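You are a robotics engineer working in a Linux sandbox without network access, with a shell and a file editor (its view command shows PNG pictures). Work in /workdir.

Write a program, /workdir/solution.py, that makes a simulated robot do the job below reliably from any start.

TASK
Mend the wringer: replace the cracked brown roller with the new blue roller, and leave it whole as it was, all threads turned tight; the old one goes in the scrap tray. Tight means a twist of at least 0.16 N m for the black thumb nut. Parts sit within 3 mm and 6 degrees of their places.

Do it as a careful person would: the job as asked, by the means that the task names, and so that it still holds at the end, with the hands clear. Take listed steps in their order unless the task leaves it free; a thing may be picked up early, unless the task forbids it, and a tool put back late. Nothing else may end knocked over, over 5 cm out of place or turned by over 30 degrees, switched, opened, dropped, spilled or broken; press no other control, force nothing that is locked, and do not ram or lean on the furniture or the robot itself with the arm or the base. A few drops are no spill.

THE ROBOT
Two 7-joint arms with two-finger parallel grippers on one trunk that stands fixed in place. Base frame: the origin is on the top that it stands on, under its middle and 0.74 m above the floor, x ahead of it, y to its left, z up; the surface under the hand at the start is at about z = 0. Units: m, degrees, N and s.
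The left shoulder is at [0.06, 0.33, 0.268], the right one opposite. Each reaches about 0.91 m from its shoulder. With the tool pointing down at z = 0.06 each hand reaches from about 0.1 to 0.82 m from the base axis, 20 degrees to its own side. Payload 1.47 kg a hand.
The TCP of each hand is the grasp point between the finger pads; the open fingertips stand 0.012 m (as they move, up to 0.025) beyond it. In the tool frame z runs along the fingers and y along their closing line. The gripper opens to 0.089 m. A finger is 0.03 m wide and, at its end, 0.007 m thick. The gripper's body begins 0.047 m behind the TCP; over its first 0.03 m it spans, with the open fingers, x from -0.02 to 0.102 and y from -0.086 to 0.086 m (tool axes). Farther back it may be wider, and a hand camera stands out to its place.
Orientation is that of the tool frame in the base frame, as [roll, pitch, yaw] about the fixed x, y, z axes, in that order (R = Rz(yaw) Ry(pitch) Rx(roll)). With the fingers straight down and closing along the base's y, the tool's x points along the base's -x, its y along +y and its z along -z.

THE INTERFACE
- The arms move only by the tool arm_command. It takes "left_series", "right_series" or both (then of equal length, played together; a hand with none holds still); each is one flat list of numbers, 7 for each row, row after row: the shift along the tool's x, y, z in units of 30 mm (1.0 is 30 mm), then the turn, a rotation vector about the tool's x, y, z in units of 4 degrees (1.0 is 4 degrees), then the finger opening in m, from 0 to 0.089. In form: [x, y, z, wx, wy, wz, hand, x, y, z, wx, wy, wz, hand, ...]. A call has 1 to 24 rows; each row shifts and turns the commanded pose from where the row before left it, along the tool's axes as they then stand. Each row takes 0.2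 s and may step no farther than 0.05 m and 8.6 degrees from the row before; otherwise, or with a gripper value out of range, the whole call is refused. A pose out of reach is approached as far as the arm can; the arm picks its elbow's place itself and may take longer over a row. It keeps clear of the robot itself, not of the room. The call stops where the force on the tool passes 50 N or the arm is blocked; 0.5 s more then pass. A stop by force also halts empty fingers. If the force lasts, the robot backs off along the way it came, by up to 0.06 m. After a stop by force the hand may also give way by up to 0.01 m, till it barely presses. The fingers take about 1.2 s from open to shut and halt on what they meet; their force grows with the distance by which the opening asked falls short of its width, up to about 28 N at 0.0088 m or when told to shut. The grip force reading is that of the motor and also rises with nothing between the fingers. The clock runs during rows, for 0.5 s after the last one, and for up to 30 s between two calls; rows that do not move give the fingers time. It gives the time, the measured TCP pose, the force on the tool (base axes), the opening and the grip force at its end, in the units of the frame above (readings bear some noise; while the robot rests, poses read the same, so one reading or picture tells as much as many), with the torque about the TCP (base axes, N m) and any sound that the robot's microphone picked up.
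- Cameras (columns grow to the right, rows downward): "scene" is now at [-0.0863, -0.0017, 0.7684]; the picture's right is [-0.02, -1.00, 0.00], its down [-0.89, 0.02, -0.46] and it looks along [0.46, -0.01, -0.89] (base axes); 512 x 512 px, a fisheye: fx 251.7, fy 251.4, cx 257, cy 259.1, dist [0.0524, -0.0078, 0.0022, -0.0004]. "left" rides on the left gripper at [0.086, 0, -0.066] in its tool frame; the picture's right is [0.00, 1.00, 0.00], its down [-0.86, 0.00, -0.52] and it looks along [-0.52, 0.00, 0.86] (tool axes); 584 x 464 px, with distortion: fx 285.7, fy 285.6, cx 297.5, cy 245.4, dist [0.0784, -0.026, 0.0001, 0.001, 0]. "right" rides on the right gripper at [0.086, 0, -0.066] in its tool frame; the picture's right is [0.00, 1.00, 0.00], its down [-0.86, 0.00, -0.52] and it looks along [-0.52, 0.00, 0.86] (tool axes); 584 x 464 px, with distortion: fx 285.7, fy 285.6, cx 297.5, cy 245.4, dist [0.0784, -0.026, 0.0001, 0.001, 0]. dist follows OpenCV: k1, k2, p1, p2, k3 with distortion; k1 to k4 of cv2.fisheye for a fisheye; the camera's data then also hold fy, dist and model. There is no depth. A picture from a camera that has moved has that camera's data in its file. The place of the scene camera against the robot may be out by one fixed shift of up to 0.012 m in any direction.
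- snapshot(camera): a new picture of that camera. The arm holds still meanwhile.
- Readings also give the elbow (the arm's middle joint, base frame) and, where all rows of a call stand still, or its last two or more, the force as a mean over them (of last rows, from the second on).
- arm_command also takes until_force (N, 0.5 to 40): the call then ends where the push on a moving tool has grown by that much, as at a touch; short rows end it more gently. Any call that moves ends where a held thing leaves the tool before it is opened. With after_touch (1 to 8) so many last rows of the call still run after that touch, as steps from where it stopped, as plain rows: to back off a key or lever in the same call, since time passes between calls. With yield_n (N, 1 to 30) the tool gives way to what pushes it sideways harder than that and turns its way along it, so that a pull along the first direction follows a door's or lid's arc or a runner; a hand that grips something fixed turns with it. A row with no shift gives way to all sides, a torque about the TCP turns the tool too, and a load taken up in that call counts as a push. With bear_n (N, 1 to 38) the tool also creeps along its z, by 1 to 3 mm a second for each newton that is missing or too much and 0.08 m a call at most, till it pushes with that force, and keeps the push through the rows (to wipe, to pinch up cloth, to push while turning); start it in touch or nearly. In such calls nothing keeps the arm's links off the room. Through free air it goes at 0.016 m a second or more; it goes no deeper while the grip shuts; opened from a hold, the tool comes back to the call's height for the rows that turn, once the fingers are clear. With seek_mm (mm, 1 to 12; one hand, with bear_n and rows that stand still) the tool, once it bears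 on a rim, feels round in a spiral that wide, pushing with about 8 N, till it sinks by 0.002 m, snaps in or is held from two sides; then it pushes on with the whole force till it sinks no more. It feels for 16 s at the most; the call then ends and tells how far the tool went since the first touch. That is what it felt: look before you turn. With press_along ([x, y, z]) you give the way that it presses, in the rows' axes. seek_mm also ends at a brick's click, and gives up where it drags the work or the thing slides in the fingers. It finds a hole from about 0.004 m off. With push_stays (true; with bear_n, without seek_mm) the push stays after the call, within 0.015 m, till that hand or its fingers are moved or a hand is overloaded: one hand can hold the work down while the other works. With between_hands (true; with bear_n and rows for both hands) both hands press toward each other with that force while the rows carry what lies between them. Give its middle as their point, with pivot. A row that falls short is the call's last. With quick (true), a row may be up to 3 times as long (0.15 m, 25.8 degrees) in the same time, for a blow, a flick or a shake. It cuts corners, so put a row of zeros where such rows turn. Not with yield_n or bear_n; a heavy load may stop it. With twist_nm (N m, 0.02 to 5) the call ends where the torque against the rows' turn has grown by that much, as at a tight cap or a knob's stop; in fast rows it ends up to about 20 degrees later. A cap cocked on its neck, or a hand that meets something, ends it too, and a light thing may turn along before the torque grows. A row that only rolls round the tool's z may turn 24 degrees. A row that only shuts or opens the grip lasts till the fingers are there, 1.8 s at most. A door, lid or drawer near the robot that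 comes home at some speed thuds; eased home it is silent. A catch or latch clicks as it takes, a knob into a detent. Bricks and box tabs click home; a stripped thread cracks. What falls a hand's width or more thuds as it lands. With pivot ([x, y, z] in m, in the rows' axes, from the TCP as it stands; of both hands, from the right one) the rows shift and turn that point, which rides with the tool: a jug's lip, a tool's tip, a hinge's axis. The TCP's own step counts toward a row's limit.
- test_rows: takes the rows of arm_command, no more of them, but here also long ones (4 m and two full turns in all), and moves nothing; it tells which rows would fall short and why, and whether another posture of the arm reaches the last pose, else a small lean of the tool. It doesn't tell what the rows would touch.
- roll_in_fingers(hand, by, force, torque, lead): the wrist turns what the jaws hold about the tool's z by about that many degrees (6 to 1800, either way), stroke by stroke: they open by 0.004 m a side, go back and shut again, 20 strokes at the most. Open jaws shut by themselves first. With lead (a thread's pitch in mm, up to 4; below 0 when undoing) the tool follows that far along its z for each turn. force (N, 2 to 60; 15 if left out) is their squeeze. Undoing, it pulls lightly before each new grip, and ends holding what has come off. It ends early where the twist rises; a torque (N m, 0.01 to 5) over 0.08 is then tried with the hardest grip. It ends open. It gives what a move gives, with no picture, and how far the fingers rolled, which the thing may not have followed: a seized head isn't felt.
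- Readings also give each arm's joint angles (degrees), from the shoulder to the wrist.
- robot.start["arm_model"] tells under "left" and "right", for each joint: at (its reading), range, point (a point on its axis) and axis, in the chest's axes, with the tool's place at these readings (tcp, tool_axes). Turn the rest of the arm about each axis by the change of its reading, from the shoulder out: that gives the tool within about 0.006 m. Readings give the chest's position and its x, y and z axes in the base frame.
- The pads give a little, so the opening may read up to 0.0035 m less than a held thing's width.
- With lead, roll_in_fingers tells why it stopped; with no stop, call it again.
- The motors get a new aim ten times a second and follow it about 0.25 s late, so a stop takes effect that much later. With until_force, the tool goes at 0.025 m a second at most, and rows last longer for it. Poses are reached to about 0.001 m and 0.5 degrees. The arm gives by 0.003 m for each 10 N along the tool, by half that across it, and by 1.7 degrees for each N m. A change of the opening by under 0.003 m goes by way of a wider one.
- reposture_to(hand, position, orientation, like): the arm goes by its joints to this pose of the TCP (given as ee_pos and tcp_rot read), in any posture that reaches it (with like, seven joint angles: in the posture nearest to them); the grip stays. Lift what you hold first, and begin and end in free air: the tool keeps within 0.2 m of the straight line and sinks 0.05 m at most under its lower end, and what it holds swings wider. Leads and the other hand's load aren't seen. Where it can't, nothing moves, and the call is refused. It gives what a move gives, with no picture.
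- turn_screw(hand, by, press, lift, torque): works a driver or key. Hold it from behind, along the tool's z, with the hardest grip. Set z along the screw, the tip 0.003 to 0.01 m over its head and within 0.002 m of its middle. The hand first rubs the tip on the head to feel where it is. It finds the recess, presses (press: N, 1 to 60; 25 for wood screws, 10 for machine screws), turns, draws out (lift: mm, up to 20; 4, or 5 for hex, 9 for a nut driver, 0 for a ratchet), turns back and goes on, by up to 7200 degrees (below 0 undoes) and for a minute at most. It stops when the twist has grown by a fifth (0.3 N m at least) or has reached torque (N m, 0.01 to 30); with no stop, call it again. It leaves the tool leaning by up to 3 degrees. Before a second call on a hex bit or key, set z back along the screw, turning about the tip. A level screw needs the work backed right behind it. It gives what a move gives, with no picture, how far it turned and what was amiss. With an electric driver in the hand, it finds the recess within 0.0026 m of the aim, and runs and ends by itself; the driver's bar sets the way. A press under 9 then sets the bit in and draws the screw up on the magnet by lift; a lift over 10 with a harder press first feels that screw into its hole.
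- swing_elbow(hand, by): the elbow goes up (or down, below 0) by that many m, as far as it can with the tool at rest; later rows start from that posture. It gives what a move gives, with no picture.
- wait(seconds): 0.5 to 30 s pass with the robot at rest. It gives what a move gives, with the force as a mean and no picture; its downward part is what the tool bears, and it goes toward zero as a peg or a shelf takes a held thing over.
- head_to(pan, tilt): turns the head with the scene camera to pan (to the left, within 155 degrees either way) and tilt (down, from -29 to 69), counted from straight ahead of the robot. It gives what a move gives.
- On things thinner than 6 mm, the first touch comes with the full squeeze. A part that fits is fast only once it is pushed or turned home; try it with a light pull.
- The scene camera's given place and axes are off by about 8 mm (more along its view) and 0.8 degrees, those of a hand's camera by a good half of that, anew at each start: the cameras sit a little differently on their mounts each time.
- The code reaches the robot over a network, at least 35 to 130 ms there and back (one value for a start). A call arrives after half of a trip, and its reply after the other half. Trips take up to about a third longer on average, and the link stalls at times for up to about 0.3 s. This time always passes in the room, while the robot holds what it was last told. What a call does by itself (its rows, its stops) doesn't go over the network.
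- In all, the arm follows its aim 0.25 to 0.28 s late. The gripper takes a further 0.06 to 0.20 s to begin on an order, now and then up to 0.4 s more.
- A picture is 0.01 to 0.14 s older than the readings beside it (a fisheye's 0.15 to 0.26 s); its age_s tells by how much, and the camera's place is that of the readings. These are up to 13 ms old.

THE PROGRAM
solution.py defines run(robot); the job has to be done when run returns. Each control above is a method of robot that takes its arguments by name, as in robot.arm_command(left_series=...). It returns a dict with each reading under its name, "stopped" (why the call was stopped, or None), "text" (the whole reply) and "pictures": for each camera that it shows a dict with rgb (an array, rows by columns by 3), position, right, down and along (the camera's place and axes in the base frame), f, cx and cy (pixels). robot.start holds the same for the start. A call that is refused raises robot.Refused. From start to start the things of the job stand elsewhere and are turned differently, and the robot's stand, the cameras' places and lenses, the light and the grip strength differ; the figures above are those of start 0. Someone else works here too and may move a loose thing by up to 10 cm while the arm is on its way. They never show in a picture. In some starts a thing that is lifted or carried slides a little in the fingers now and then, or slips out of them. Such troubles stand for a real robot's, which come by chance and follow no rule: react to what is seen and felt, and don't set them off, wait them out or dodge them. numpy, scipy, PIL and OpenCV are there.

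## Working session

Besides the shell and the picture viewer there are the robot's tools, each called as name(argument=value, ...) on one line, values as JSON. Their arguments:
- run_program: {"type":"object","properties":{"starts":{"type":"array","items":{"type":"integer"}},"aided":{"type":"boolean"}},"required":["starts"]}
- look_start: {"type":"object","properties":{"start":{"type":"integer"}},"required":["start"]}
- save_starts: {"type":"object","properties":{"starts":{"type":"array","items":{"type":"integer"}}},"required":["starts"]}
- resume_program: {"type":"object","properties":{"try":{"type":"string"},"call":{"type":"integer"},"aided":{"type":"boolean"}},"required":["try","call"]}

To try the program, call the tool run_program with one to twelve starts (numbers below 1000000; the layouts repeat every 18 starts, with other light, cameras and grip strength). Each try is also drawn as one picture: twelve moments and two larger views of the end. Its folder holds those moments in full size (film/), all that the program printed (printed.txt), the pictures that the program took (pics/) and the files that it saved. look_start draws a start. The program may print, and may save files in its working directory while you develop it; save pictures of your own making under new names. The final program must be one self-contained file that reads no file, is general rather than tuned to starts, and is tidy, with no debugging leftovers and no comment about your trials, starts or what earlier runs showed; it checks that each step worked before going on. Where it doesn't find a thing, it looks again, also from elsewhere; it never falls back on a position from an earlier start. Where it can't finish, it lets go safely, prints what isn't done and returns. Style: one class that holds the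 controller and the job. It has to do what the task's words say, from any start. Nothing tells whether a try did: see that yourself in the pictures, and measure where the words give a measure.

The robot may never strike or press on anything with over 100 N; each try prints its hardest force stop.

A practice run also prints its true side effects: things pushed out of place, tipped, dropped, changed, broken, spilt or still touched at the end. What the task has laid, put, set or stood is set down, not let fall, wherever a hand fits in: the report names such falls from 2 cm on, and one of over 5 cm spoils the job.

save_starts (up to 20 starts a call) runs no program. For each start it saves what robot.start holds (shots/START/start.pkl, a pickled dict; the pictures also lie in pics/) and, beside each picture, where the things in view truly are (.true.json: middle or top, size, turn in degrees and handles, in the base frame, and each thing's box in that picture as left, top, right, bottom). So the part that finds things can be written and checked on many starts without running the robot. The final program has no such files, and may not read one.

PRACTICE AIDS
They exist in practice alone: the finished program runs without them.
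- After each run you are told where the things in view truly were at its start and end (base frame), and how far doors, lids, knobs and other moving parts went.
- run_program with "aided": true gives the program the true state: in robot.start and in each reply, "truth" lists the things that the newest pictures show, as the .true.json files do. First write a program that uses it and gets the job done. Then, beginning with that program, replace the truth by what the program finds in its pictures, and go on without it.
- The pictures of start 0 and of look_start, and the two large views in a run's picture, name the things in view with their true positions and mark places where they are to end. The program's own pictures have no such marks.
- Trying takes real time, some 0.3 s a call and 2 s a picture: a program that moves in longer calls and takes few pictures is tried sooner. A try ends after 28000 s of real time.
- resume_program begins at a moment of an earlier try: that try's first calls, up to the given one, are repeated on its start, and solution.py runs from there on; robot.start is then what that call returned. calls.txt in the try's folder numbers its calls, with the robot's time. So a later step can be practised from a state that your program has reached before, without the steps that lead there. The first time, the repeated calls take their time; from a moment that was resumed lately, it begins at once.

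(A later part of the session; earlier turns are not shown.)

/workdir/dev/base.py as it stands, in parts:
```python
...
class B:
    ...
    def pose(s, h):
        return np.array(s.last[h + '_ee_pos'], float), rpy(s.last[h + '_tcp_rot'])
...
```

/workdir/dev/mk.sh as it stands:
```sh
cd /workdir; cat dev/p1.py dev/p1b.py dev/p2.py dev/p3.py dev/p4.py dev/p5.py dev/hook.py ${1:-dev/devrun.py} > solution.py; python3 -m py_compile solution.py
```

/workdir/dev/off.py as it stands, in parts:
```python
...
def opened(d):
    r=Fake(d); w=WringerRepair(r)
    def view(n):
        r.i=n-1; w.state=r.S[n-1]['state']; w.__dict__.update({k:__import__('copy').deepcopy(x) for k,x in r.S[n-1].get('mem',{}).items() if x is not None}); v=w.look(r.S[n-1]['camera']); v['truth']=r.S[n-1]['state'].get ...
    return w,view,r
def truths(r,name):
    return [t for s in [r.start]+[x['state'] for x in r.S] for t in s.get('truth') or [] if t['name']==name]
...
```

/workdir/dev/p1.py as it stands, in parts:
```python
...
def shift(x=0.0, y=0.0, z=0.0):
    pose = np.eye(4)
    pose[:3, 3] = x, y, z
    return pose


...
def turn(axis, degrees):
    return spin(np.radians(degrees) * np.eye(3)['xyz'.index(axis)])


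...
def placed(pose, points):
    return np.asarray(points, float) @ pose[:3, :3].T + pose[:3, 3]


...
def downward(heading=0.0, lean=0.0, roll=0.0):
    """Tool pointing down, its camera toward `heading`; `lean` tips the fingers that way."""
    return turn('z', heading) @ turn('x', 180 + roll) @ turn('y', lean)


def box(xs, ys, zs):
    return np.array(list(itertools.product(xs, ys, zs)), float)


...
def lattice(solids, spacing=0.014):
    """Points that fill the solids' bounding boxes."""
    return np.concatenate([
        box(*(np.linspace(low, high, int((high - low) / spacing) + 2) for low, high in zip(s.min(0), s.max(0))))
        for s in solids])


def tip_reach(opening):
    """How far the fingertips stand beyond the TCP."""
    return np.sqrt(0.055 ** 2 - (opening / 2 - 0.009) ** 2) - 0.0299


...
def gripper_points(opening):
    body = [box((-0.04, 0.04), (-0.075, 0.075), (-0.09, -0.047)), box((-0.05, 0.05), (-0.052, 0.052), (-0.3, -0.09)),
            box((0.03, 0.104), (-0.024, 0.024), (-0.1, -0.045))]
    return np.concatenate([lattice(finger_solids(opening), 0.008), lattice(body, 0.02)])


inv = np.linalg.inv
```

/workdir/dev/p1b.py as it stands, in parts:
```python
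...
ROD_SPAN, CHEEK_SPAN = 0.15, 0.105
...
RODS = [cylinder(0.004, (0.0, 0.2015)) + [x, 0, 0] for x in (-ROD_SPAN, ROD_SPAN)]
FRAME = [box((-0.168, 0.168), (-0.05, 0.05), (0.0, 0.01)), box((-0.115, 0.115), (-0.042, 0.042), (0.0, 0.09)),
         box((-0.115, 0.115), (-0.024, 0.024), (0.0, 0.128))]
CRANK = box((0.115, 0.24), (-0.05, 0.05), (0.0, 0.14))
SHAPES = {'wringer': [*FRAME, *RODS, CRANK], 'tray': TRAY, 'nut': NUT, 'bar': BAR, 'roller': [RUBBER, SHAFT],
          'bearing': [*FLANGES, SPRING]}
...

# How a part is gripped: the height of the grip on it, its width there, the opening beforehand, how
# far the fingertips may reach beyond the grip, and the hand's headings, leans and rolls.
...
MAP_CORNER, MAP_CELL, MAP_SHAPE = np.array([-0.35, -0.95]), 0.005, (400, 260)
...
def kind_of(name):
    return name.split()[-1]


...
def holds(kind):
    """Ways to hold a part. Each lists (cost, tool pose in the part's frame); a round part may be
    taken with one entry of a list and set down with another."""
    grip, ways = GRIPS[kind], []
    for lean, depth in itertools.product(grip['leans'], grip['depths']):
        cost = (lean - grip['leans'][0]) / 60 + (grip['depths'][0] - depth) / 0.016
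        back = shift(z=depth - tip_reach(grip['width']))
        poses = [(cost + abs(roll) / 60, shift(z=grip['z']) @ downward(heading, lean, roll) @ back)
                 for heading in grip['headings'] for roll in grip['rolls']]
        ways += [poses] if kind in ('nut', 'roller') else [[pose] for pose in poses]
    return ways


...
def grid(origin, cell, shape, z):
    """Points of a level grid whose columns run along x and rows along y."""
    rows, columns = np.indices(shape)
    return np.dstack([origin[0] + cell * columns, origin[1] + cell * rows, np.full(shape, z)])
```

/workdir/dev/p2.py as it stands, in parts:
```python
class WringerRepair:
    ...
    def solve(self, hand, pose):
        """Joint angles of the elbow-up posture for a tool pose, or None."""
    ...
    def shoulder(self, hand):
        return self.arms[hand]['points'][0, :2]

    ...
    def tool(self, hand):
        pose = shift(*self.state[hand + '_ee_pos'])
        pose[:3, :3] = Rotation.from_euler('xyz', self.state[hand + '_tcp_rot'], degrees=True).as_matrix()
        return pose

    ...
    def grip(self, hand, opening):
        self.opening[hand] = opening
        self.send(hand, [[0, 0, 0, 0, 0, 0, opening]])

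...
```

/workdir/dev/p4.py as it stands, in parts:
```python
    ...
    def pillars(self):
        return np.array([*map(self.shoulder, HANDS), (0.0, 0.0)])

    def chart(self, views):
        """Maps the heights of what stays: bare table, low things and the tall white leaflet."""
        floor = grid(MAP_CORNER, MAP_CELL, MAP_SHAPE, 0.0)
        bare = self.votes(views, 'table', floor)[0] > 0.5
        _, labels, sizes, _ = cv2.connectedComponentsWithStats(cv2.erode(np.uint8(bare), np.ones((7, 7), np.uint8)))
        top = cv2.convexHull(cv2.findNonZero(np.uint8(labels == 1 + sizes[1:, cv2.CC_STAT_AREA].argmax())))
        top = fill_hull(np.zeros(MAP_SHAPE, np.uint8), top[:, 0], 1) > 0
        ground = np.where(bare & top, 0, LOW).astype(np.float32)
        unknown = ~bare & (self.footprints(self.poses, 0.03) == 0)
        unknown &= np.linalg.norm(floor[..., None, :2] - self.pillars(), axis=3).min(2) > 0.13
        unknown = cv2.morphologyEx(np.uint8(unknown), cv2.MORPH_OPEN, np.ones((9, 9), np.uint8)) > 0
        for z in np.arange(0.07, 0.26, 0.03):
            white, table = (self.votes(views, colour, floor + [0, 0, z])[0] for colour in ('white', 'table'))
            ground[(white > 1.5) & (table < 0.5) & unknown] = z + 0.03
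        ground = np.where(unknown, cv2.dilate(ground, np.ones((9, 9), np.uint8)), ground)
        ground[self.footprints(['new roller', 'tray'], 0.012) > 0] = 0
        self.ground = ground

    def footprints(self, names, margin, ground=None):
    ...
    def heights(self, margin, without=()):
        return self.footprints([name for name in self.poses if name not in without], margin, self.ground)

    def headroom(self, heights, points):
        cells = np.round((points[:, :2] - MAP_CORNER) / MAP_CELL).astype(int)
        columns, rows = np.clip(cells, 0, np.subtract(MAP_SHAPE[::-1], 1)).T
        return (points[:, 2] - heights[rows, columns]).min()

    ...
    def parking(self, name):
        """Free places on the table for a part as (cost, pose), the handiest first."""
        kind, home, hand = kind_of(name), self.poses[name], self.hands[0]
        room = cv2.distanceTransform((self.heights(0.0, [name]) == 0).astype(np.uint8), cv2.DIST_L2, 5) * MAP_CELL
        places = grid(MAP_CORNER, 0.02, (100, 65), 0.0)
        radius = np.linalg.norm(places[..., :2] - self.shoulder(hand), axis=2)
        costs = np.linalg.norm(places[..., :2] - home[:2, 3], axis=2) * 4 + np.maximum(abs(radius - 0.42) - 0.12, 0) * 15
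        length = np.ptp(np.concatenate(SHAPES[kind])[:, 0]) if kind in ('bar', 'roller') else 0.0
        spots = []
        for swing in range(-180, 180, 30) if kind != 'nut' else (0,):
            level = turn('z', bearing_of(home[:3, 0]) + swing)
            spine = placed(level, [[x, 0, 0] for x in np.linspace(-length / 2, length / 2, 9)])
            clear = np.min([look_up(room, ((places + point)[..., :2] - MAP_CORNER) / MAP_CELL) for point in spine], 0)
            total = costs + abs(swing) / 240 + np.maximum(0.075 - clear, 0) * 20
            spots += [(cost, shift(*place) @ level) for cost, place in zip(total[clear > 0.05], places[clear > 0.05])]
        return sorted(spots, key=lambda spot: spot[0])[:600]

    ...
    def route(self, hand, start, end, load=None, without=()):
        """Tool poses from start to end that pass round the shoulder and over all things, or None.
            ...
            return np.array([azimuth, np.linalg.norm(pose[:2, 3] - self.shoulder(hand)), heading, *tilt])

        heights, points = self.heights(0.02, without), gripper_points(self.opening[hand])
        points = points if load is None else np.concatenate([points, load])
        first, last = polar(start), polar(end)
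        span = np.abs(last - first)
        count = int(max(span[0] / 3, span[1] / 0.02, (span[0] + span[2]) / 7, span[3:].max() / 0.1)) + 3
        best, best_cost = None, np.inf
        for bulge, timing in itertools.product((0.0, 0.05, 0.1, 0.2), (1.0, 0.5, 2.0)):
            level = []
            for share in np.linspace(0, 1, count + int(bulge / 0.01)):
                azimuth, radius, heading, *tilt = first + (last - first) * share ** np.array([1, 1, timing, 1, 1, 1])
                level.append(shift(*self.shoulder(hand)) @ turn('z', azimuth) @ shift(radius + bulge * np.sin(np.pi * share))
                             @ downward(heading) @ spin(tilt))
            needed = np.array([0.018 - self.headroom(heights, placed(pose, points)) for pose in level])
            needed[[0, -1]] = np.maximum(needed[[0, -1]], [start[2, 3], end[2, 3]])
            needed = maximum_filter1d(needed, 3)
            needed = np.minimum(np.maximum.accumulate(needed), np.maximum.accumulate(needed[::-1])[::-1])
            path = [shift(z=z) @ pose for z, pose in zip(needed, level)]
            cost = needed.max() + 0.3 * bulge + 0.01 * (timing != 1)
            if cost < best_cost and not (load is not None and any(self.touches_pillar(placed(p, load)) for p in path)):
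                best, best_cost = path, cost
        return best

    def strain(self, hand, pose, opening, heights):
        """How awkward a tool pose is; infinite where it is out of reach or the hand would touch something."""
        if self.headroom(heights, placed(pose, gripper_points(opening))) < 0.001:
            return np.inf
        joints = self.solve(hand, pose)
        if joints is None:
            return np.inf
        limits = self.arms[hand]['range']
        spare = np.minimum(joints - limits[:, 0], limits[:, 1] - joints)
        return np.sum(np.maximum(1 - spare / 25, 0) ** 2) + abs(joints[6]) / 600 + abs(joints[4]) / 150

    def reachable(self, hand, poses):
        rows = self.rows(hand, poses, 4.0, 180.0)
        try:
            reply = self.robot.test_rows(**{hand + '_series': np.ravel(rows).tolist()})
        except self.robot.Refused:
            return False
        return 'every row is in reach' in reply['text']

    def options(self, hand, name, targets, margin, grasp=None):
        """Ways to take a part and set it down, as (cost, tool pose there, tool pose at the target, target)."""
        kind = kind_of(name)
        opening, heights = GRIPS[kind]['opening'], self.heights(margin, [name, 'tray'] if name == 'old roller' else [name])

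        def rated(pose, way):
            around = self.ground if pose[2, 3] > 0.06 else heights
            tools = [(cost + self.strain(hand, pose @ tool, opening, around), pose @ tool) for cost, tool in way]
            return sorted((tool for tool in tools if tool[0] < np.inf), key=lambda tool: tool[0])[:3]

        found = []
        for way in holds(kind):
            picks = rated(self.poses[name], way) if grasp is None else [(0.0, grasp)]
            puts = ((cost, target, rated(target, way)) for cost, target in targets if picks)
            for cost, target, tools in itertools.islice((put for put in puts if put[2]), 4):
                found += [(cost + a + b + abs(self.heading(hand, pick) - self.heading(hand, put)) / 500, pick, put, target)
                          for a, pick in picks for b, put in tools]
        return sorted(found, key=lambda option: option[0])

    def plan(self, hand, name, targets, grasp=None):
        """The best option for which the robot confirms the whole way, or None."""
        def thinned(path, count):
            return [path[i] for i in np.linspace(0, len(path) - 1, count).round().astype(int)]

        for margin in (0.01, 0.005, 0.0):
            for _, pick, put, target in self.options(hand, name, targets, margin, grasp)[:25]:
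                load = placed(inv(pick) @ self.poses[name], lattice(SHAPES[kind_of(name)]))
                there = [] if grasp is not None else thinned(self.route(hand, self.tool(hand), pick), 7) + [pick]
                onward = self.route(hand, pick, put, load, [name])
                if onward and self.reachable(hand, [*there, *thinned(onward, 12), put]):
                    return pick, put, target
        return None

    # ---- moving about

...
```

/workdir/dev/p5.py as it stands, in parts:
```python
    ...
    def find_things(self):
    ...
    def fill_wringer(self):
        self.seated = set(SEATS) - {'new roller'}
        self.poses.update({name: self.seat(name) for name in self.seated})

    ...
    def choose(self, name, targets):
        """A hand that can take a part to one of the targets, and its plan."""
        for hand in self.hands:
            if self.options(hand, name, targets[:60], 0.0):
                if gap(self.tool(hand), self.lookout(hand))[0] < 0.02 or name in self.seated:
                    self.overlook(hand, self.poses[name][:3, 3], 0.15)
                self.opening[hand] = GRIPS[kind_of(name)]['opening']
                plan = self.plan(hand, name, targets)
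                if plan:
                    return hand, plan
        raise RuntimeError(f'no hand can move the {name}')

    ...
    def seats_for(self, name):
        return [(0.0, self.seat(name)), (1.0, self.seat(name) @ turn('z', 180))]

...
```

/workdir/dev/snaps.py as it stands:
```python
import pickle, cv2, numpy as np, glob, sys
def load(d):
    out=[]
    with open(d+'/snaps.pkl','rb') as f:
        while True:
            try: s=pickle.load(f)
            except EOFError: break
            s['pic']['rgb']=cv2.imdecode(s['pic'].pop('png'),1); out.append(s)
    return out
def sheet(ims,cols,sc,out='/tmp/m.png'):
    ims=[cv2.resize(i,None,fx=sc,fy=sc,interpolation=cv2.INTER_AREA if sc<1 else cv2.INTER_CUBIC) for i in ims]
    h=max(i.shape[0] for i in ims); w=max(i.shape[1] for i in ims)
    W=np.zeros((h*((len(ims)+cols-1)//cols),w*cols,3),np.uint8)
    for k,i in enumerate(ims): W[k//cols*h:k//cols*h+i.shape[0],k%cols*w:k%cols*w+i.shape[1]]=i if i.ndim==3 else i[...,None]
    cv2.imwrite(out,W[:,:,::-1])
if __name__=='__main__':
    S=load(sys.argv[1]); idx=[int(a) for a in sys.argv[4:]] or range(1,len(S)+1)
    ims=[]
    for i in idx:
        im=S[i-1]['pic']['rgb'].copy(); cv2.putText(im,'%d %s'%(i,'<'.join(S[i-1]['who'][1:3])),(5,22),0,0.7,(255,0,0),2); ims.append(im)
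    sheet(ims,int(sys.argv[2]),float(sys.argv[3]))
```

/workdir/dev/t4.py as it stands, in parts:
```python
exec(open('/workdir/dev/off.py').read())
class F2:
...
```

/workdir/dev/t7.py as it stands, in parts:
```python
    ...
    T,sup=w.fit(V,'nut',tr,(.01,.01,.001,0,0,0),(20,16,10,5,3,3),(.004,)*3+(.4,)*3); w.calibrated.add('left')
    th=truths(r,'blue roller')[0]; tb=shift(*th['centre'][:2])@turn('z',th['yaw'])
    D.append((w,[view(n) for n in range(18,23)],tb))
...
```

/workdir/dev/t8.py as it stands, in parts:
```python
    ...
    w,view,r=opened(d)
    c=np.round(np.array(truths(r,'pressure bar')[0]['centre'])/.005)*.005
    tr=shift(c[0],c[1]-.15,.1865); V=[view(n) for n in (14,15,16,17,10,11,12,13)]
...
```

View /tmp/m.png

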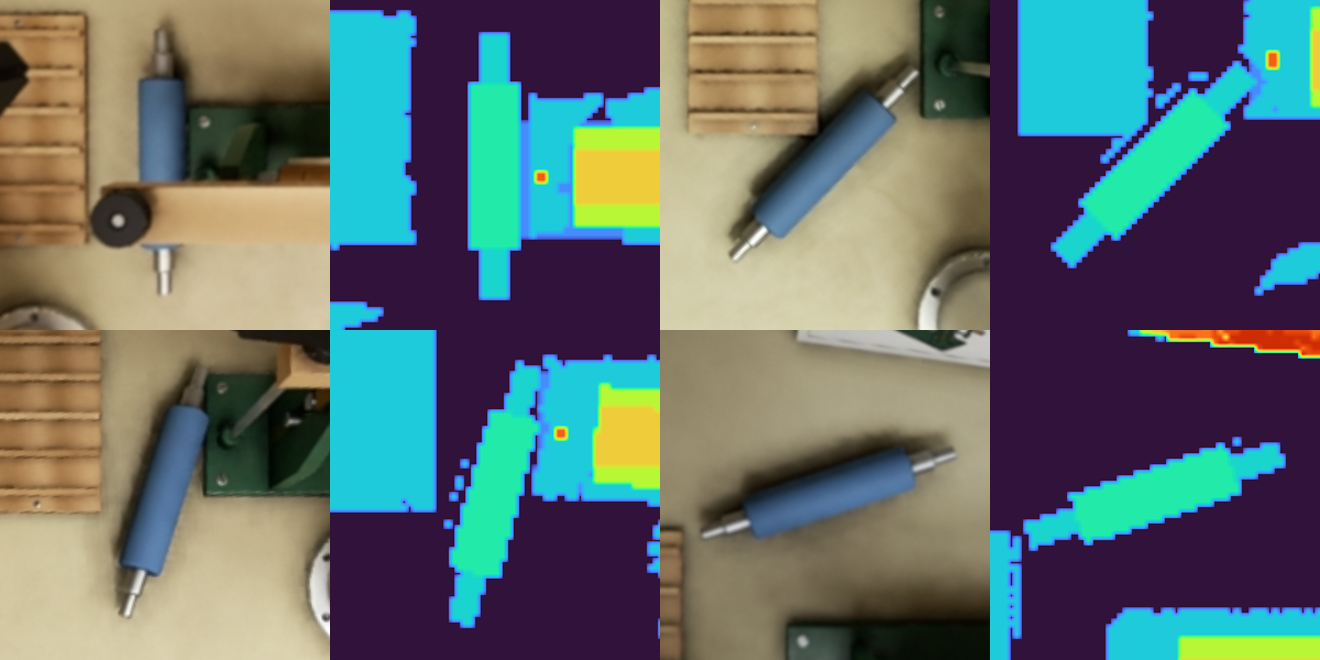

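```bash
cd /workdir; python3 - <<'E'
p=open('dev/p1b.py').read()
a=p.index("FRAME = ["); b=p.index("CRANK =")
p=p[:a]+'''CHEEKS = [box((x - 0.007, x + 0.007), (-half, half), (0.0, top))
          for x in (-CHEEK_SPAN, CHEEK_SPAN) for half, top in ((0.042, 0.09), (0.024, 0.128))]
BASE = [box((-0.168, 0.168), (-0.05, 0.05), (0.0, 0.01)), box((-0.1, 0.1), (-0.02, 0.02), (0.0, 0.08)),
        box((0.07, 0.1), (-0.05, 0.05), (0.0, 0.08))]
'''+p[b:]
p=p.replace("[*FRAME, *RODS, CRANK]","[*BASE, *CHEEKS, *RODS, CRANK]")
a=p.index("# How a part is gripped"); b=p.index("MAP_CORNER")
p=p[:a]+'''# How a part is gripped: the height of the grip on it, its width there, the opening beforehand, how far the
# fingertips reach beyond the grip, how far that lies off the middle, and the hand's headings, leans and rolls.
GRIPS = {
    'nut': dict(z=0.0115, width=0.0304, opening=0.046, depths=(0.0093,), offsets=(0,),
                headings=range(0, 360, 15), leans=(0,), rolls=(0,)),
    'bar': dict(z=0.01, width=0.034, opening=0.052, depths=(0.0078, 0.004, 0.0), offsets=(0, 0.025, -0.025),
                headings=(0, 180), leans=(0, 15, 30), rolls=(0,)),
    'bearing': dict(z=0.015, width=0.024, opening=0.036, depths=(0.003,), offsets=(0,),
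                    headings=(90, -90), leans=(32,), rolls=(0,)),
    'roller': dict(z=0.02, width=0.04, opening=0.056, depths=(0.017, 0.008, 0.003), offsets=(0, 0.015, -0.015, 0.03, -0.03),
                   headings=(0, 180), leans=(0, 15, 30), rolls=(0, 8, -8, 16, -16, 26, -26)),
}

'''+p[b:]
a=p.index("    for lean, depth in itertools"); b=p.index("        ways +=")
p=p[:a]+'''    for lean, depth, offset in itertools.product(grip['leans'], grip['depths'], grip['offsets']):
        cost = (lean - grip['leans'][0]) / 60 + (grip['depths'][0] - depth) / 0.016 + (offset / 0.025) ** 2
        back = shift(z=depth - tip_reach(grip['width']))
        poses = [(cost + abs(roll) / 60, turn('z', heading) @ shift(offset, 0, grip['z']) @ downward(0, lean, roll) @ back)
                 for heading in grip['headings'] for roll in grip['rolls']]
'''+p[b:]
open('dev/p1b.py','w').write(p)
p=open('dev/p4.py').read()
p=p.replace('''        ground[self.footprints(['new roller', 'tray'], 0.012) > 0] = 0
        self.ground = ground
''','''        ground[self.footprints(self.poses, 0.015) > 0] = 0
        self.ground = cv2.morphologyEx(ground, cv2.MORPH_OPEN, np.ones((3, 3), np.uint8))
''')
p=p.replace("around = self.ground if pose[2, 3] > 0.06 else heights","around = self.ground if kind == 'bearing' and pose[2, 3] > 0.06 else heights")
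p=p.replace("itertools.product((0.0, 0.05, 0.1, 0.2), (1.0, 0.5, 2.0))","itertools.product((0.0, -0.05, 0.05, 0.1, 0.2), (1.0, 0.5, 2.0))").replace("count + int(bulge / 0.01)","count + int(abs(bulge) / 0.01)").replace("0.3 * bulge","0.3 * abs(bulge)")
p=p.replace('''        places = grid(MAP_CORNER, 0.02, (100, 65), 0.0)
''','''        floor = grid(MAP_CORNER, MAP_CELL, MAP_SHAPE, 0.0)
        room = np.minimum(room, np.linalg.norm(floor[..., None, :2] - self.pillars(), axis=3).min(2) - 0.11)
        places = floor[::4, ::4]
''')
p=p.replace("[:25]:","[:60]:")
open('dev/p4.py','w').write(p)
p=open('dev/p5.py').read()
p=p.replace("            if self.options(hand, name, targets[:60], 0.0):","            if max(np.linalg.norm(pose[:2, 3] - self.shoulder(hand)) for pose in (self.poses[name], targets[0][1])) < 0.8:")
open('dev/p5.py','w').write(p)
exec(open('/workdir/dev/off.py').read())
P={}
for s in (19,20,22,23,25,26,27,28,29,30,32,33):
    w,view,r=opened('/workdir/runs/009_start%d'%s)
    V=[view(i) for i in range(1,10)]
    w.survey=lambda: V[1:]; w.robot.head_to=lambda **k: w.state; w.look=lambda c: V[0]
    N=[]; note=lambda *a: N.append(round(float(a[-1]),2))
    w.find_things(); print(s,N,w.hands, end=' ')
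    t=truths(r,'blue roller')[0]; w.poses['new roller']=shift(*t['centre'][:2])@turn('z',t['yaw'])
    t=truths(r,'pressure bar')[0]; w.poses['wringer']=shift(*t['centre'][:2])@turn('z',-90); w.fill_wringer()
    P[s]=(dict(w.poses),w.ground)
    for n in list(w.seated): del w.poses[n]
    for m in (0.01,0.005,0):
        t=time.time(); o=w.options('left','new roller',w.seats_for('new roller')[:1],m)
        if o: break
    if o:
        c,pick,put,_=o[0]; h=inv(w.poses['new roller'])@pick
        print(m,len(o),round(c,2),np.round(h[:3,3]*1000),np.round(h[:3,2],2),np.round(put[:3,2],2),round(time.time()-t,1))
    else: print('none')
pickle.dump(P,open('/tmp/maps.pkl','wb'))
E
```

```text
19 [0.73, 0.74, 0.62, -0.34, 1.0] ['left', 'right'] 0.01 255 3.41 [ 0.  4. 35.] [-0.   -0.28 -0.96] [-0.44  0.   -0.9 ] 3.8
20 [0.68, 0.75, 0.75, -0.33, 0.96] ['left', 'right'] 0.01 265 2.38 [ 2.  0. 27.] [-0.26  0.   -0.97] [-0.   -0.26 -0.97] 3.1
22 [0.69, 0.8, 0.75, 0.3, 0.48] ['left', 'right'] 0.01 12 6.36 [-34.  -4.  35.] [ 0.26  0.27 -0.93] [-0.   -0.26 -0.97] 0.3
23 [0.76, 0.82, 0.88, 0.42, 0.97] ['left', 'right'] 0.01 165 2.96 [ 0. -4. 35.] [ 0.    0.28 -0.96] [-0. -0. -1.] 3.6
25 [0.78, 0.81, 0.84, 0.1, 0.93] ['left', 'right'] 0.01 300 0.18 [ 0.  0. 27.] [-0. -0. -1.] [-0. -0. -1.] 1.7
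26 [0.75, 0.79, 0.76, -0.33, 0.99] ['left', 'right'] 0.01 267 2.45 [-2.  0. 27.] [ 0.26 -0.   -0.97] [-0.   -0.26 -0.97] 3.9
27 [0.73, 0.78, 0.81, -0.33, 1.0] ['left', 'right'] 0.01 265 2.5 [15. -0. 27.] [-0. -0. -1.] [-0.14 -0.   -0.99] 3.4
28 [0.76, 0.72, 0.86, -0.55, 0.96] ['left', 'right'] 0.01 275 1.53 [ 0.  0. 27.] [ 0.  0. -1.] [-0.14  0.   -0.99] 3.5
29 [0.79, 0.74, 0.7, 0.0, 0.84] ['left', 'right'] 0.01 6 6.72 [25.  5. 37.] [-0.5  -0.24 -0.83] [ 0.    0.5  -0.87] 0.5
30 [0.77, 0.72, 0.88, -0.47, 1.0] ['left', 'right'] 0.01 279 1.59 [ 0.  0. 27.] [-0. -0. -1.] [-0.14  0.   -0.99] 3.6
32 [0.75, 0.73, 0.89, -0.72, 0.95] ['left', 'right'] 0.01 279 1.52 [-0.  0. 27.] [ 0.  0. -1.] [-0.14  0.   -0.99] 2.9
33 [0.68, 0.7, 0.61, 0.0, 1.0] ['left', 'right'] 0.01 104 3.03 [ 0. -6. 40.] [ 0.    0.28 -0.96] [-0.44 -0.   -0.9 ] 1.8
```

```bash
cd /workdir; python3 - <<'E'
p=open('dev/p4.py').read()
a=p.index("    def strain("); b=p.index("    def reachable")
p=p[:a]+'''    def strain(self, hand, pose, opening, maps):
        """How awkward a tool pose is; infinite where it is out of reach or the hand would touch something.

        `maps` are height maps with growing margins."""
        points = placed(pose, gripper_points(opening))
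        tight = [self.headroom(heights, points) < 0.001 for heights in maps]
        joints = None if tight[0] else self.solve(hand, pose)
        if joints is None:
            return np.inf
        limits = self.arms[hand]['range']
        spare = np.minimum(joints - limits[:, 0], limits[:, 1] - joints)
        return sum(tight) ** 2 * 0.7 + np.sum(np.maximum(1 - spare / 20, 0) ** 2) + abs(joints[6]) / 600 + abs(joints[4]) / 150

'''+p[b:]
p=p.replace("def options(self, hand, name, targets, margin, grasp=None):","def options(self, hand, name, targets, grasp=None):")
p=p.replace("""        opening, heights = GRIPS[kind]['opening'], self.heights(margin, [name, 'tray'] if name == 'old roller' else [name])
""","""        opening, without = GRIPS[kind]['opening'], [name, 'tray'] if name == 'old roller' else [name]
        maps = [self.heights(margin, without) for margin in (0.0, 0.005, 0.01)]
""")
p=p.replace("around = self.ground if kind == 'bearing' and pose[2, 3] > 0.06 else heights","around = [self.ground] if kind == 'bearing' and pose[2, 3] > 0.06 else maps")
a=p.index("        for margin in (0.01, 0.005, 0.0):\n"); b=p.index("    # ---- moving about")
p=p[:a]+'''        for _, pick, put, target in self.options(hand, name, targets, grasp)[:150]:
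            load = placed(inv(pick) @ self.poses[name], lattice(SHAPES[kind_of(name)]))
            there = [] if grasp is not None else thinned(self.route(hand, self.tool(hand), pick), 7) + [pick]
            onward = self.route(hand, pick, put, load, [name])
            if onward and self.reachable(hand, [*there, *thinned(onward, 12), put]):
                return pick, put, target
        return None

'''+p[b:]
open('dev/p4.py','w').write(p)
E
sh dev/mk.sh
```

```text
(no output)
```

run_program(starts=[19,22,23,29], aided=true)

```text
start 19: the program crashed; ended at 641 s after 431 calls; force stops 0; side effects: none; picture: runs/010_start19/film.png
truly, at the start (base frame, m): white geared roller middle [0.194, 0.32, 0.062], turned -90.0 degrees; blue roller middle [0.057, 0.507, 0.02], turned -67.0 degrees; pressure bar middle [0.194, 0.32, 0.176], turned -90.0 degrees; bronze bearing middle [0.195, 0.425, 0.129], turned -90.0 degrees; pressure spring middle [0.195, 0.425, 0.151], turned -90.0 degrees; black thumb nut middle [0.195, 0.47, 0.195], turned -90.0 degrees; black thumb nut middle [0.195, 0.17, 0.195], turned -90.0 degrees; cracked brown roller middle [0.194, 0.32, 0.102], turned -90.0 degrees; wringer scrap top [0.265, -0.03, 0.004], turned -90.0 degrees
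truly, at the end (base frame, m): white geared roller middle [0.195, 0.32, 0.062], turned -90.0 degrees; blue roller middle [0.195, 0.32, 0.102], turned -90.0 degrees; pressure bar middle [-0.07, 0.65, 0.01], turned -90.0 degrees; bronze bearing middle [0.196, 0.426, 0.129], turned -90.0 degrees; pressure spring middle [0.196, 0.426, 0.151], turned -90.0 degrees; bronze bearing middle [0.349, 0.272, 0.021], turned -150.0 degrees; pressure spring middle [0.349, 0.272, 0.043], turned -150.0 degrees; black thumb nut middle [0.05, 0.691, 0.009], turned -8.0 degrees; black thumb nut middle [0.331, 0.17, 0.009], turned 61.0 degrees; cracked brown roller middle [0.268, -0.032, 0.024], turned 180.0 degrees; wringer scrap top [0.265, -0.03, 0.004], turned -90.0 degrees; leaflet middle [0.486, 0.383, 0.133], turned -69.0 degrees; scrap tray middle [0.265, -0.03, 0.015], turned -90.0 degrees
FAILED RuntimeError('no hand can move the far bearing') 640.6
Traceback (most recent call last):
  File "solution.py", line 1119, in run
    w.look('scene')
    ~~~~~~^^^^^^^^^
  File "solution.py", line 399, in look
    picture = self.robot.snapshot(camera=camera)['pictures'][camera]
              ~~~~~~~~~~~~~~~~~~~^^^^^^^^^^^^^^^
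  File "solution.py", line 1096, in call
    if s.truth and who[1] not in ('survey', 'circle') and h != 'scene':
                   ~~~^^^
IndexError: list index out of range

start 22: the program crashed; ended at 551 s after 296 calls; force stops 0; side effects: none; picture: runs/010_start22/film.png
truly, at the start (base frame, m): white geared roller middle [0.244, 0.02, 0.062], turned -90.0 degrees; blue roller middle [0.257, 0.21, 0.02], turned -179.0 degrees; pressure bar middle [0.244, 0.02, 0.176], turned -90.0 degrees; bronze bearing middle [0.245, 0.125, 0.129], turned -90.0 degrees; black thumb nut middle [0.245, 0.17, 0.195], turned -90.0 degrees; black thumb nut middle [0.245, -0.13, 0.195], turned -90.0 degrees; cracked brown roller middle [0.244, 0.02, 0.102], turned -90.0 degrees; wringer scrap top [0.315, -0.33, 0.004], turned -90.0 degrees; leaflet middle [0.642, -0.02, 0.133], turned -83.0 degrees
truly, at the end (base frame, m): white geared roller middle [0.245, 0.02, 0.062], turned -90.0 degrees; blue roller middle [0.244, 0.021, 0.102], turned -90.0 degrees; pressure bar middle [0.471, 0.25, 0.01], turned -90.0 degrees; bronze bearing middle [0.385, -0.006, 0.021], turned -120.0 degrees; pressure spring middle [0.384, -0.007, 0.043], turned -119.0 degrees; bronze bearing middle [0.112, -0.152, 0.021], turned -120.0 degrees; pressure spring middle [0.112, -0.152, 0.043], turned -120.0 degrees; black thumb nut middle [0.389, 0.13, 0.009], turned 28.0 degrees; black thumb nut middle [0.37, -0.11, 0.009], turned 59.0 degrees; cracked brown roller middle [0.316, -0.325, 0.024], turned 0.0 degrees; wringer scrap top [0.315, -0.33, 0.004], turned -90.0 degrees; leaflet middle [0.642, -0.02, 0.133], turned -83.0 degrees; scrap tray middle [0.315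, -0.33, 0.015], turned -90.0 degrees
FAILED RuntimeError('no hand can move the near bearing') 550.2
Traceback (most recent call last):
  File "solution.py", line 1119, in run
    w.look('scene')
    ~~~~~~^^^^^^^^^
  File "solution.py", line 399, in look
    picture = self.robot.snapshot(camera=camera)['pictures'][camera]
              ~~~~~~~~~~~~~~~~~~~^^^^^^^^^^^^^^^
  File "solution.py", line 1096, in call
    if s.truth and who[1] not in ('survey', 'circle') and h != 'scene':
                   ~~~^^^
IndexError: list index out of range

start 23: the program crashed; ended at 594 s after 306 calls; force stops 0; side effects: none; picture: runs/010_start23/film.png
truly, at the start (base frame, m): white geared roller middle [0.294, 0.02, 0.062], turned -90.0 degrees; blue roller middle [0.12, 0.221, 0.02], turned -4.0 degrees; pressure bar middle [0.294, 0.02, 0.176], turned -90.0 degrees; bronze bearing middle [0.295, 0.125, 0.129], turned -90.0 degrees; black thumb nut middle [0.295, 0.17, 0.195], turned -90.0 degrees; black thumb nut middle [0.295, -0.13, 0.195], turned -90.0 degrees; cracked brown roller middle [0.294, 0.02, 0.102], turned -90.0 degrees; wringer scrap top [0.365, -0.33, 0.004], turned -90.0 degrees; leaflet middle [0.569, -0.018, 0.133], turned -97.0 degrees; scrap tray middle [0.365, -0.33, 0.015], turned -90.0 degrees
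truly, at the end (base frame, m): white geared roller middle [0.294, 0.02, 0.062], turned -90.0 degrees; blue roller middle [0.057, 0.171, 0.02], turned -124.0 degrees; pressure bar middle [0.511, 0.431, 0.01], turned -60.0 degrees; bronze bearing middle [0.172, 0.052, 0.021], turned -90.0 degrees; pressure spring middle [0.172, 0.052, 0.043], turned -90.0 degrees; bronze bearing middle [0.173, -0.03, 0.021], turned -90.0 degrees; pressure spring middle [0.173, -0.03, 0.043], turned -90.0 degrees; black thumb nut middle [0.43, 0.209, 0.009], turned 167.0 degrees; black thumb nut middle [0.17, -0.11, 0.009], turned -116.0 degrees; cracked brown roller middle [0.363, -0.333, 0.024], turned 0.0 degrees
FAILED RuntimeError('no hand can move the new roller') 570.8
Traceback (most recent call last):
  File "solution.py", line 1119, in run
    w.look('scene')
    ~~~~~~^^^^^^^^^
  File "solution.py", line 399, in look
    picture = self.robot.snapshot(camera=camera)['pictures'][camera]
              ~~~~~~~~~~~~~~~~~~~^^^^^^^^^^^^^^^
  File "solution.py", line 1096, in call
    if s.truth and who[1] not in ('survey', 'circle') and h != 'scene':
                   ~~~^^^
IndexError: list index out of range

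start 29: the program crashed; ended at 571 s after 327 calls; force stops 0; side effects: wringer spring2 on the floor; picture: runs/010_start29/film.png
truly, at the start (base frame, m): white geared roller middle [0.294, 0.22, 0.062], turned -90.0 degrees; blue roller middle [0.206, 0.481, 0.02], turned 136.0 degrees; pressure bar middle [0.294, 0.22, 0.176], turned -90.0 degrees; bronze bearing middle [0.295, 0.325, 0.129], turned -90.0 degrees; bronze bearing middle [0.295, 0.115, 0.129], turned -90.0 degrees; black thumb nut middle [0.295, 0.37, 0.195], turned -90.0 degrees; black thumb nut middle [0.295, 0.07, 0.195], turned -90.0 degrees; cracked brown roller middle [0.294, 0.22, 0.102], turned -90.0 degrees; wringer scrap top [0.365, -0.13, 0.004], turned -90.0 degrees
truly, at the end (base frame, m): white geared roller middle [0.295, 0.22, 0.062], turned -90.0 degrees; blue roller middle [0.206, 0.481, 0.02], turned 136.0 degrees; pressure bar middle [0.491, 0.649, 0.01], turned -30.0 degrees; bronze bearing middle [0.294, 0.325, 0.129], turned -90.0 degrees; pressure spring middle [0.293, 0.325, 0.151], turned -90.0 degrees; bronze bearing middle [0.079, 0.147, 0.012], turned -145.0 degrees; black thumb nut middle [0.431, 0.37, 0.009], turned 45.0 degrees; black thumb nut middle [0.17, 0.049, 0.009], turned -116.0 degrees; cracked brown roller middle [0.295, 0.22, 0.102], turned -90.0 degrees; wringer scrap top [0.365, -0.13, 0.004], turned -90.0 degrees
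FAILED RuntimeError('the far bearing is not to be found') 566.8
Traceback (most recent call last):
  File "solution.py", line 1119, in run
    w.look('scene')
    ~~~~~~^^^^^^^^^
  File "solution.py", line 399, in look
    picture = self.robot.snapshot(camera=camera)['pictures'][camera]
              ~~~~~~~~~~~~~~~~~~~^^^^^^^^^^^^^^^
  File "solution.py", line 1096, in call
    if s.truth and who[1] not in ('survey', 'circle') and h != 'scene':
                   ~~~^^^
IndexError: list index out of range
```

```bash
cd /workdir; sed -i "s/if s.truth and who\[1\] not in ('survey', 'circle') and h != 'scene':/if s.truth and h != 'scene' and who[1] not in ('survey', 'circle'):/" dev/hook.py; grep -E "^#|true" runs/010_start19/log.txt | cut -c1-190 | tail -75
```

```text
# found wringer ([200.0, 324.0, 0.0], 90.0) 0.72
# found tray ([272.0, -24.0, 0.0], 177.0) 0.74
# found new roller ([56.0, 510.0, 0.0], 114.0) 0.62
# handle -0.33658853
# handle 1.0
# rod far nut ([195.2, 170.6, 186.4], -90.0) 0.93
# rod far nut ([194.9, 170.7, 185.9], -90.0) 0.9
# rod near nut ([194.9, 470.6, 185.6], -90.0) 0.85
# wringer ([194.9, 320.7, 0.0], -90.0) 0.2999784051813566
# set down far nut 1.6 True
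# set down near nut 1.1 True
  true [('ure bar', [0.194, 0.32, 0.176], -90.0, 1), (' roller', [0.194, 0.32, 0.102], -90.0, 6)]
# plan bar left ([194.9, 290.3, 195.8], 90.0) [ 0.    0.26 -0.97] ([-70.0, 619.7, 29.8], 90.0) [ 0.    0.26 -0.97]
  true [('ure bar', [0.194, 0.32, 0.176], -90.0, 0), (' roller', [0.194, 0.32, 0.102], -90.0, 6)]
# in fingers bar ([194.3, 320.7, 166.0], -90.0) ([194.3, 320.7, 166.0], -90.0) 0.99 along 0.0
# set down bar 0.7 True
  true [('umb nut', [0.331, 0.17, 0.009], 61.0, 0), ('bearing', [0.194, 0.215, 0.129], -90.0, 3)]
# plan far bearing left ([206.6, 215.7, 141.7], 180.0) [-0.53  0.   -0.85] ([355.8, 259.9, 33.7], 120.0) [-0.26  0.46 -0.85]
  true [('bearing', [0.194, 0.215, 0.129], -89.0, 3), (' spring', [0.193, 0.216, 0.151], -89.0, 3)]
# in fingers far bearing ([194.9, 215.3, 108.0], -90.0) ([196.2, 215.1, 108.0], -90.0) 1.0 along 1.3
# set down far bearing 0.8 True
  true [('bearing', [0.194, 0.425, 0.129], -90.0, 2), (' spring', [0.194, 0.425, 0.151], -90.0, 2)]
# plan near bearing left ([206.6, 425.7, 141.7], 180.0) [-0.53  0.   -0.85] ([421.7, 690.0, 33.7], 180.0) [-0.53  0.   -0.85]
  true [('bearing', [0.194, 0.426, 0.129], -90.0, 2), (' spring', [0.194, 0.426, 0.151], -90.0, 2)]
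# in fingers near bearing ([194.9, 425.6, 108.0], -90.0) ([196.6, 425.6, 108.0], -90.0) 0.67 along 1.63
# set down near bearing 0.5 True
  true [('ap tray', [0.265, -0.03, 0.015], -90.0, 0), ('umb nut', [0.331, 0.17, 0.009], 61.0, 0)]
# recognise tray ([272.0, -28.0, 0.0], 3.0) 0.84 ([266.9, -29.9, 0.0], 179.8) 0.82 moved [0.0077 2.7872]
  true [('bearing', [0.349, 0.272, 0.021], -150.0, 0), (' spring', [0.349, 0.272, 0.043], -150.0, 0)]
# plan old roller left ([201.9, 320.7, 116.4], 90.0) [-0.44  0.   -0.9 ] ([266.9, -29.9, 40.0], -0.2) [-0. -0. -1.]
  true [(' roller', [0.195, 0.32, 0.102], -90.0, 5), ('bearing', [0.349, 0.272, 0.021], -150.0, 0)]
# in fingers old roller ([194.9, 320.7, 82.0], -90.3) ([194.8, 319.6, 82.0], -90.3) 0.53 along 0.94
# set down old roller 0.7 True
  true [('umb nut', [0.05, 0.691, 0.009], -8.0, 0), (' roller', [0.057, 0.507, 0.02], -67.0, 0)]
# recognise new roller ([60.0, 502.0, 0.0], 111.0) 0.79 ([57.4, 509.0, 0.0], 112.7) 0.9 moved [0.0017 1.3052]
# plan new roller left ([61.4, 510.7, 35.4], 112.7) [-0.25 -0.11 -0.96] ([201.9, 320.7, 116.4], 90.0) [-0.44  0.   -0.9 ]
  true [(' roller', [0.057, 0.507, 0.02], -67.0, 0), ('umb nut', [0.05, 0.691, 0.009], -8.0, 0)]
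# hover new roller ([56.7, 508.0, 0.0], 112.5) 0.86 [0.0011 0.1818]
  true [(' roller', [0.057, 0.507, 0.02], -67.0, 0), ('umb nut', [0.05, 0.691, 0.009], -8.0, 0)]
# in fingers new roller ([56.6, 508.2, 0.0], 112.5) ([57.0, 508.0, 0.0], 112.5) 0.71 along 0.3
# fit in new roller (0.0, 0.0) 3 23.9 [-0.3  0.3]
# fit in new roller (0.0, 0.0) 8 -0.1 [-0.1  0.3]
  true [(' spring', [0.41, 0.69, 0.043], -90.0, 0), ('bearing', [0.409, 0.689, 0.021], -90.0, 0)]
# recognise near bearing ([406.8, 687.5, 0.0], 0.0) 0.29 ([408.2, 689.6, 0.0], -91.1) 0.98 moved [0.0026 1.053 ]
# plan near bearing left ([419.9, 689.3, 33.7], 178.9) [-0.53  0.01 -0.85] ([206.6, 425.7, 141.7], 180.0) [-0.53  0.   -0.85]
  true [(' spring', [0.41, 0.69, 0.043], -90.0, 0), ('bearing', [0.409, 0.689, 0.021], -90.0, 0)]
# hover near bearing ([410.5, 689.3, 0.0], -95.4) 0.87 [2.3000e-03 4.3559e+00]
  true [('bearing', [0.409, 0.69, 0.021], -89.0, 0), (' spring', [0.409, 0.69, 0.043], -89.0, 0)]
# in fingers near bearing ([410.0, 690.3, -0.0], -89.3) ([409.9, 691.4, -0.0], -89.3) 0.93 along -0.06
# fit in near bearing (0.0, 0.0) 3 -0.3 [ 1.  -0.2]
  true [('bearing', [0.349, 0.272, 0.021], -150.0, 0), (' spring', [0.349, 0.272, 0.043], -150.0, 0)]
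# recognise far bearing ([351.9, 270.9, 0.0], 0.0) 0.22 ([348.4, 272.7, 0.0], 122.2) 0.97 moved [2.30000e-03 8.78219e+01]
  true [('bearing', [0.349, 0.272, 0.021], -150.0, 0), (' spring', [0.349, 0.272, 0.043], -150.0, 0)]
```

```bash
cd /workdir; grep -n -B14 -A22 DROPPED runs/010_start29/log.txt | cut -c1-230; grep -c test runs/010_start*/log.txt; grep -h "  test" runs/010_start*/log.txt | grep -v "every row" | cut -c1-200 | head -12
```

```text
211- 374.1 l travel<close_in<transfer [0.308, 0.1161, 0.1972] [-179.9, -32.0, -179.9] F [0.0, -0.3, 0.0] T [0.03, -0.02, 0.0] w 0.0356 0.1 [92, -6, -61, 126, 12, 85, -151]  
212- 374.9 l settle<close_in<transfer [0.306, 0.1151, 0.1973] [-179.9, -31.9, -179.9] F [-0.2, -0.4, 0.1] T [-0.02, 0.0, 0.01] w 0.0356 0.1 [92, -7, -61, 126, 11, 84, -150]  
213- 375.8 l settle<close_in<transfer [0.3061, 0.1149, 0.1962] [-179.8, -32.0, 179.6] F [1.0, -0.6, -0.1] T [-0.01, 0.02, 0.03] w 0.0356 0.0 [92, -6, -61, 126, 11, 84, -151]  
214- 378.6 l close_in<transfer<mend [0.3073, 0.1177, 0.1443] [179.7, -32.1, -179.9] F [-0.6, -0.2, -0.9] T [-0.02, -0.01, 0.02] w 0.0356 0.1 [91, 3, -62, 130, 18, 78, -160]  
215- 379.4 l settle<close_in<transfer [0.3063, 0.1153, 0.1405] [179.7, -32.0, -179.9] F [0.0, -0.4, 0.0] T [-0.01, 0.0, 0.02] w 0.0356 0.1 [91, 4, -61, 130, 18, 78, -160]  
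216- 380.2 l settle<close_in<transfer [0.306, 0.1155, 0.1417] [-179.6, -32.0, 179.8] F [-0.9, -0.1, -0.3] T [0.0, 0.01, 0.03] w 0.0356 0.1 [91, 3, -61, 130, 18, 78, -160]  
217- 381.1 l settle<close_in<transfer [0.3068, 0.1165, 0.1426] [179.7, -32.0, -179.9] F [0.1, 0.0, -0.7] T [0.03, 0.01, 0.03] w 0.0356 0.1 [91, 4, -61, 130, 18, 78, -160]  
218- 381.9 l settle<close_in<transfer [0.307, 0.115, 0.1417] [-179.6, -32.0, 179.8] F [0.3, 0.7, 0.4] T [-0.01, 0.02, 0.0] w 0.0356 0.0 [91, 4, -61, 130, 19, 78, -160]  
219- 383.3 l grip<squeeze<close_in [0.3069, 0.1149, 0.1415] [-179.7, -32.0, 179.8] F [-0.1, -0.2, 0.0] T [0.03, -0.03, 0.01] w 0.0239 28.1 [91, 4, -61, 130, 19, 78, -160]  
220-  snap 25 left look<in_fingers<close_in<transfer
221-  true [('bearing', [0.294, 0.115, 0.129], -90.0, 2), (' spring', [0.294, 0.115, 0.151], -90.0, 2)]
222-# in fingers far bearing ([295.0, 114.8, 108.0], -90.0) ([295.6, 115.1, 108.0], -90.0) 0.8 along 0.69
223- 385.3 l carry<deliver<transfer [0.3065, 0.1153, 0.1684] [-179.6, -31.9, 179.7] F [0.5, -0.6, -0.4] T [0.01, -0.01, 0.0] w 0.0239 27.5 [91, -2, -60, 128, 14, 81, -155]  
224- 387.9 l carry<deliver<transfer [0.3254, 0.1246, 0.2031] [-179.9, -32.0, -163.6] F [-1.1, -0.3, -0.5] T [0.01, 0.01, -0.01] w 0.0092 0.0 [89, -12, -63, 128, 12, 81, -139] eft hand): the held thing left the tool; the comma 
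225:# DROPPED far bearing ([325.4, 124.6, 203.1], -163.6)
226- 389.9 l grip<dropped<deliver [0.3255, 0.1243, 0.2032] [-179.9, -32.0, -163.7] F [-0.1, -0.4, -0.4] T [0.0, 0.02, 0.0] w 0.0888 0.0 [89, -12, -63, 128, 12, 81, -139]  
227- 391.4 l relocate<travel<overlook [0.3229, 0.1242, 0.3592] [-179.8, -31.8, -163.6] F [-0.7, -0.7, 0.6] T [-0.01, -0.02, 0.0] w 0.0888 0.1 [88, -19, -55, 108, 10, 103, -126]  
228- 394.6 l swing<relocate<travel [0.3263, 0.1248, 0.3598] [-180.0, -9.7, -37.5] F [0.1, -0.5, -0.7] T [0.02, -0.01, 0.0] w 0.0888 0.1 [38, -36, 0, 130, 0, 76, 0]  
229- 395.9 l relocate<travel<overlook [0.3265, 0.1251, 0.2461] [179.8, -10.0, -38.0] F [0.2, -0.2, 0.7] T [0.02, 0.01, 0.0] w 0.0888 0.1 [37, -36, 0, 148, 0, 57, -1]  
230-  snap 26 left look<overlook<locate<transfer
231-  true [(' roller', [0.295, 0.22, 0.102], -90.0, 6), ('umb nut', [0.17, 0.049, 0.009], -116.0, 0)]
232-# recognise far bearing ([273.4, 264.6, 0.0], 0.0) 2.0 ([274.1, 267.0, 0.0], -95.5) 0.35 moved [ 0.1514 21.9265]
233- 397.3 l grip<survey<locate [0.3262, 0.1253, 0.246] [179.8, -10.0, -38.1] F [-0.6, 0.1, 0.1] T [0.0, -0.03, 0.0] w 0.0888 0.0 [37, -36, 0, 148, 0, 57, -1]  
234- 398.5 l relocate<stow<survey [0.3271, 0.1244, 0.3613] [179.8, -10.1, -38.1] F [-0.2, -0.8, 0.0] T [0.0, -0.02, -0.03] w 0.0888 0.0 [37, -36, 0, 130, 1, 76, -1]  
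235- 400.8 l swing<relocate<stow [0.2745, 0.5106, 0.42] [179.8, -20.0, 40.0] F [-0.8, -0.3, -1.0] T [0.01, -0.02, 0.0] w 0.0888 0.1 [-39, -52, 0, 132, 0, 80, 0]  
236- 401.7 l relocate<stow<survey [0.2748, 0.5088, 0.4204] [179.9, -20.0, 39.8] F [0.2, 0.4, 0.0] T [0.04, -0.02, 0.0] w 0.0888 0.0 [-39, -52, 0, 132, 0, 80, 0]  
237- 402.5 r grip<survey<locate [0.2743, -0.5096, 0.4202] [-179.9, -20.2, -40.2] F [0.4, -0.5, -0.4] T [-0.01, 0.0, 0.03] w 0.0888 0.1 [-39, -52, 0, 132, 0, 80, 1]  
238- 405.1 l swing<survey<locate [0.3845, 0.2733, 0.4197] [179.9, -19.8, -10.0] F [-0.4, 1.0, 0.0] T [0.06, -0.01, -0.01] w 0.0888 0.0 [10, -43, 0, 128, 0, 75, 0]  
239-  snap 27 left look<survey<locate<transfer
240- 406.9 l swing<survey<locate [0.2716, 0.077, 0.4203] [179.9, -20.0, -50.0] F [-0.1, -1.0, -0.6] T [0.03, -0.01, -0.02] w 0.0888 0.0 [50, -43, 0, 128, 0, 75, 0]  
241-  snap 28 left look<survey<locate<transfer
242- 410.7 l swing<survey<locate [0.0381, 0.5794, 0.4199] [179.8, -20.0, 95.2] F [-0.7, -0.2, -0.3] T [-0.01, 0.0, 0.01] w 0.0888 0.1 [-92, -58, -1, 134, -2, 84, 2]  
243-  snap 29 left look<survey<locate<transfer
244- 412.7 l swing<survey<locate [0.2752, 0.5098, 0.4202] [-179.8, -20.1, 40.0] F [-0.1, -0.4, -0.2] T [-0.02, 0.0, -0.07] w 0.0888 0.0 [-39, -52, 0, 132, 0, 80, 1]  
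245-  snap 30 left look<survey<locate<transfer
246- 414.8 r swing<survey<locate [0.3847, -0.2725, 0.42] [180.0, -19.8, 9.8] F [-0.2, 0.2, -0.2] T [0.04, 0.01, -0.03] w 0.0888 0.0 [10, -43, 0, 128, 0, 75, 0]  
247-  snap 31 right look<survey<locate<transfer
runs/010_start19/log.txt:97
runs/010_start22/log.txt:8
runs/010_start23/log.txt:13
runs/010_start29/log.txt:4
  test reachable<plan left hand would fall short: row 7, 8, 9 (row 7: the arm would meet the robot's body; short by 0.011 m and 8.0 degrees; another posture of the arm reac
  test reachable<plan left hand would fall short: row 7, 8, 9 (row 7: the arm would meet the robot's body; short by 0.011 m and 8.0 degrees; another posture of the arm reac
  test reachable<plan left hand would fall short: row 7, 8, 9 (row 7: the arm would meet the robot's body; short by 0.011 m and 8.0 degrees; another posture of the arm reac
  test reachable<plan left hand would fall short: row 7, 8, 9 (row 7: the arm would meet the robot's body; short by 0.015 m and 9.0 degrees; another posture of the arm reac
  test reachable<plan left hand would fall short: row 7, 8, 9 (row 7: the arm would meet the robot's body; short by 0.011 m and 8.0 degrees; another posture of the arm reac
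  test reachable<plan left hand would fall short: row 7, 8, 9 (row 7: the arm would meet the robot's body; short by 0.015 m and 9.0 degrees; another posture of the arm reac
  test reachable<plan left hand would fall short: row 7, 8, 9 (row 7: the arm would meet the robot's body; short by 0.011 m and 8.0 degrees; another posture of the arm reac
  test reachable<plan left hand would fall short: row 7, 8, 9 (row 7: the arm would meet the robot's body; short by 0.015 m and 9.0 degrees; another posture of the arm reac
  test reachable<plan left hand would fall short: row 7, 8, 9 (row 7: the arm would meet the robot's body; short by 0.011 m and 8.0 degrees; another posture of the arm reac
  test reachable<plan left hand would fall short: row 7, 8, 9 (row 7: the arm would meet the robot's body; short by 0.015 m and 9.0 degrees; another posture of the arm reac
  test reachable<plan left hand would fall short: row 7, 8, 9 (row 7: the arm would meet the robot's body; short by 0.015 m and 9.0 degrees; another posture of the arm reac
  test reachable<plan left hand would fall short: row 7, 8, 9 (row 7: the arm would meet the robot's body; short by 0.015 m and 9.0 degrees; another posture of the arm reac
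```

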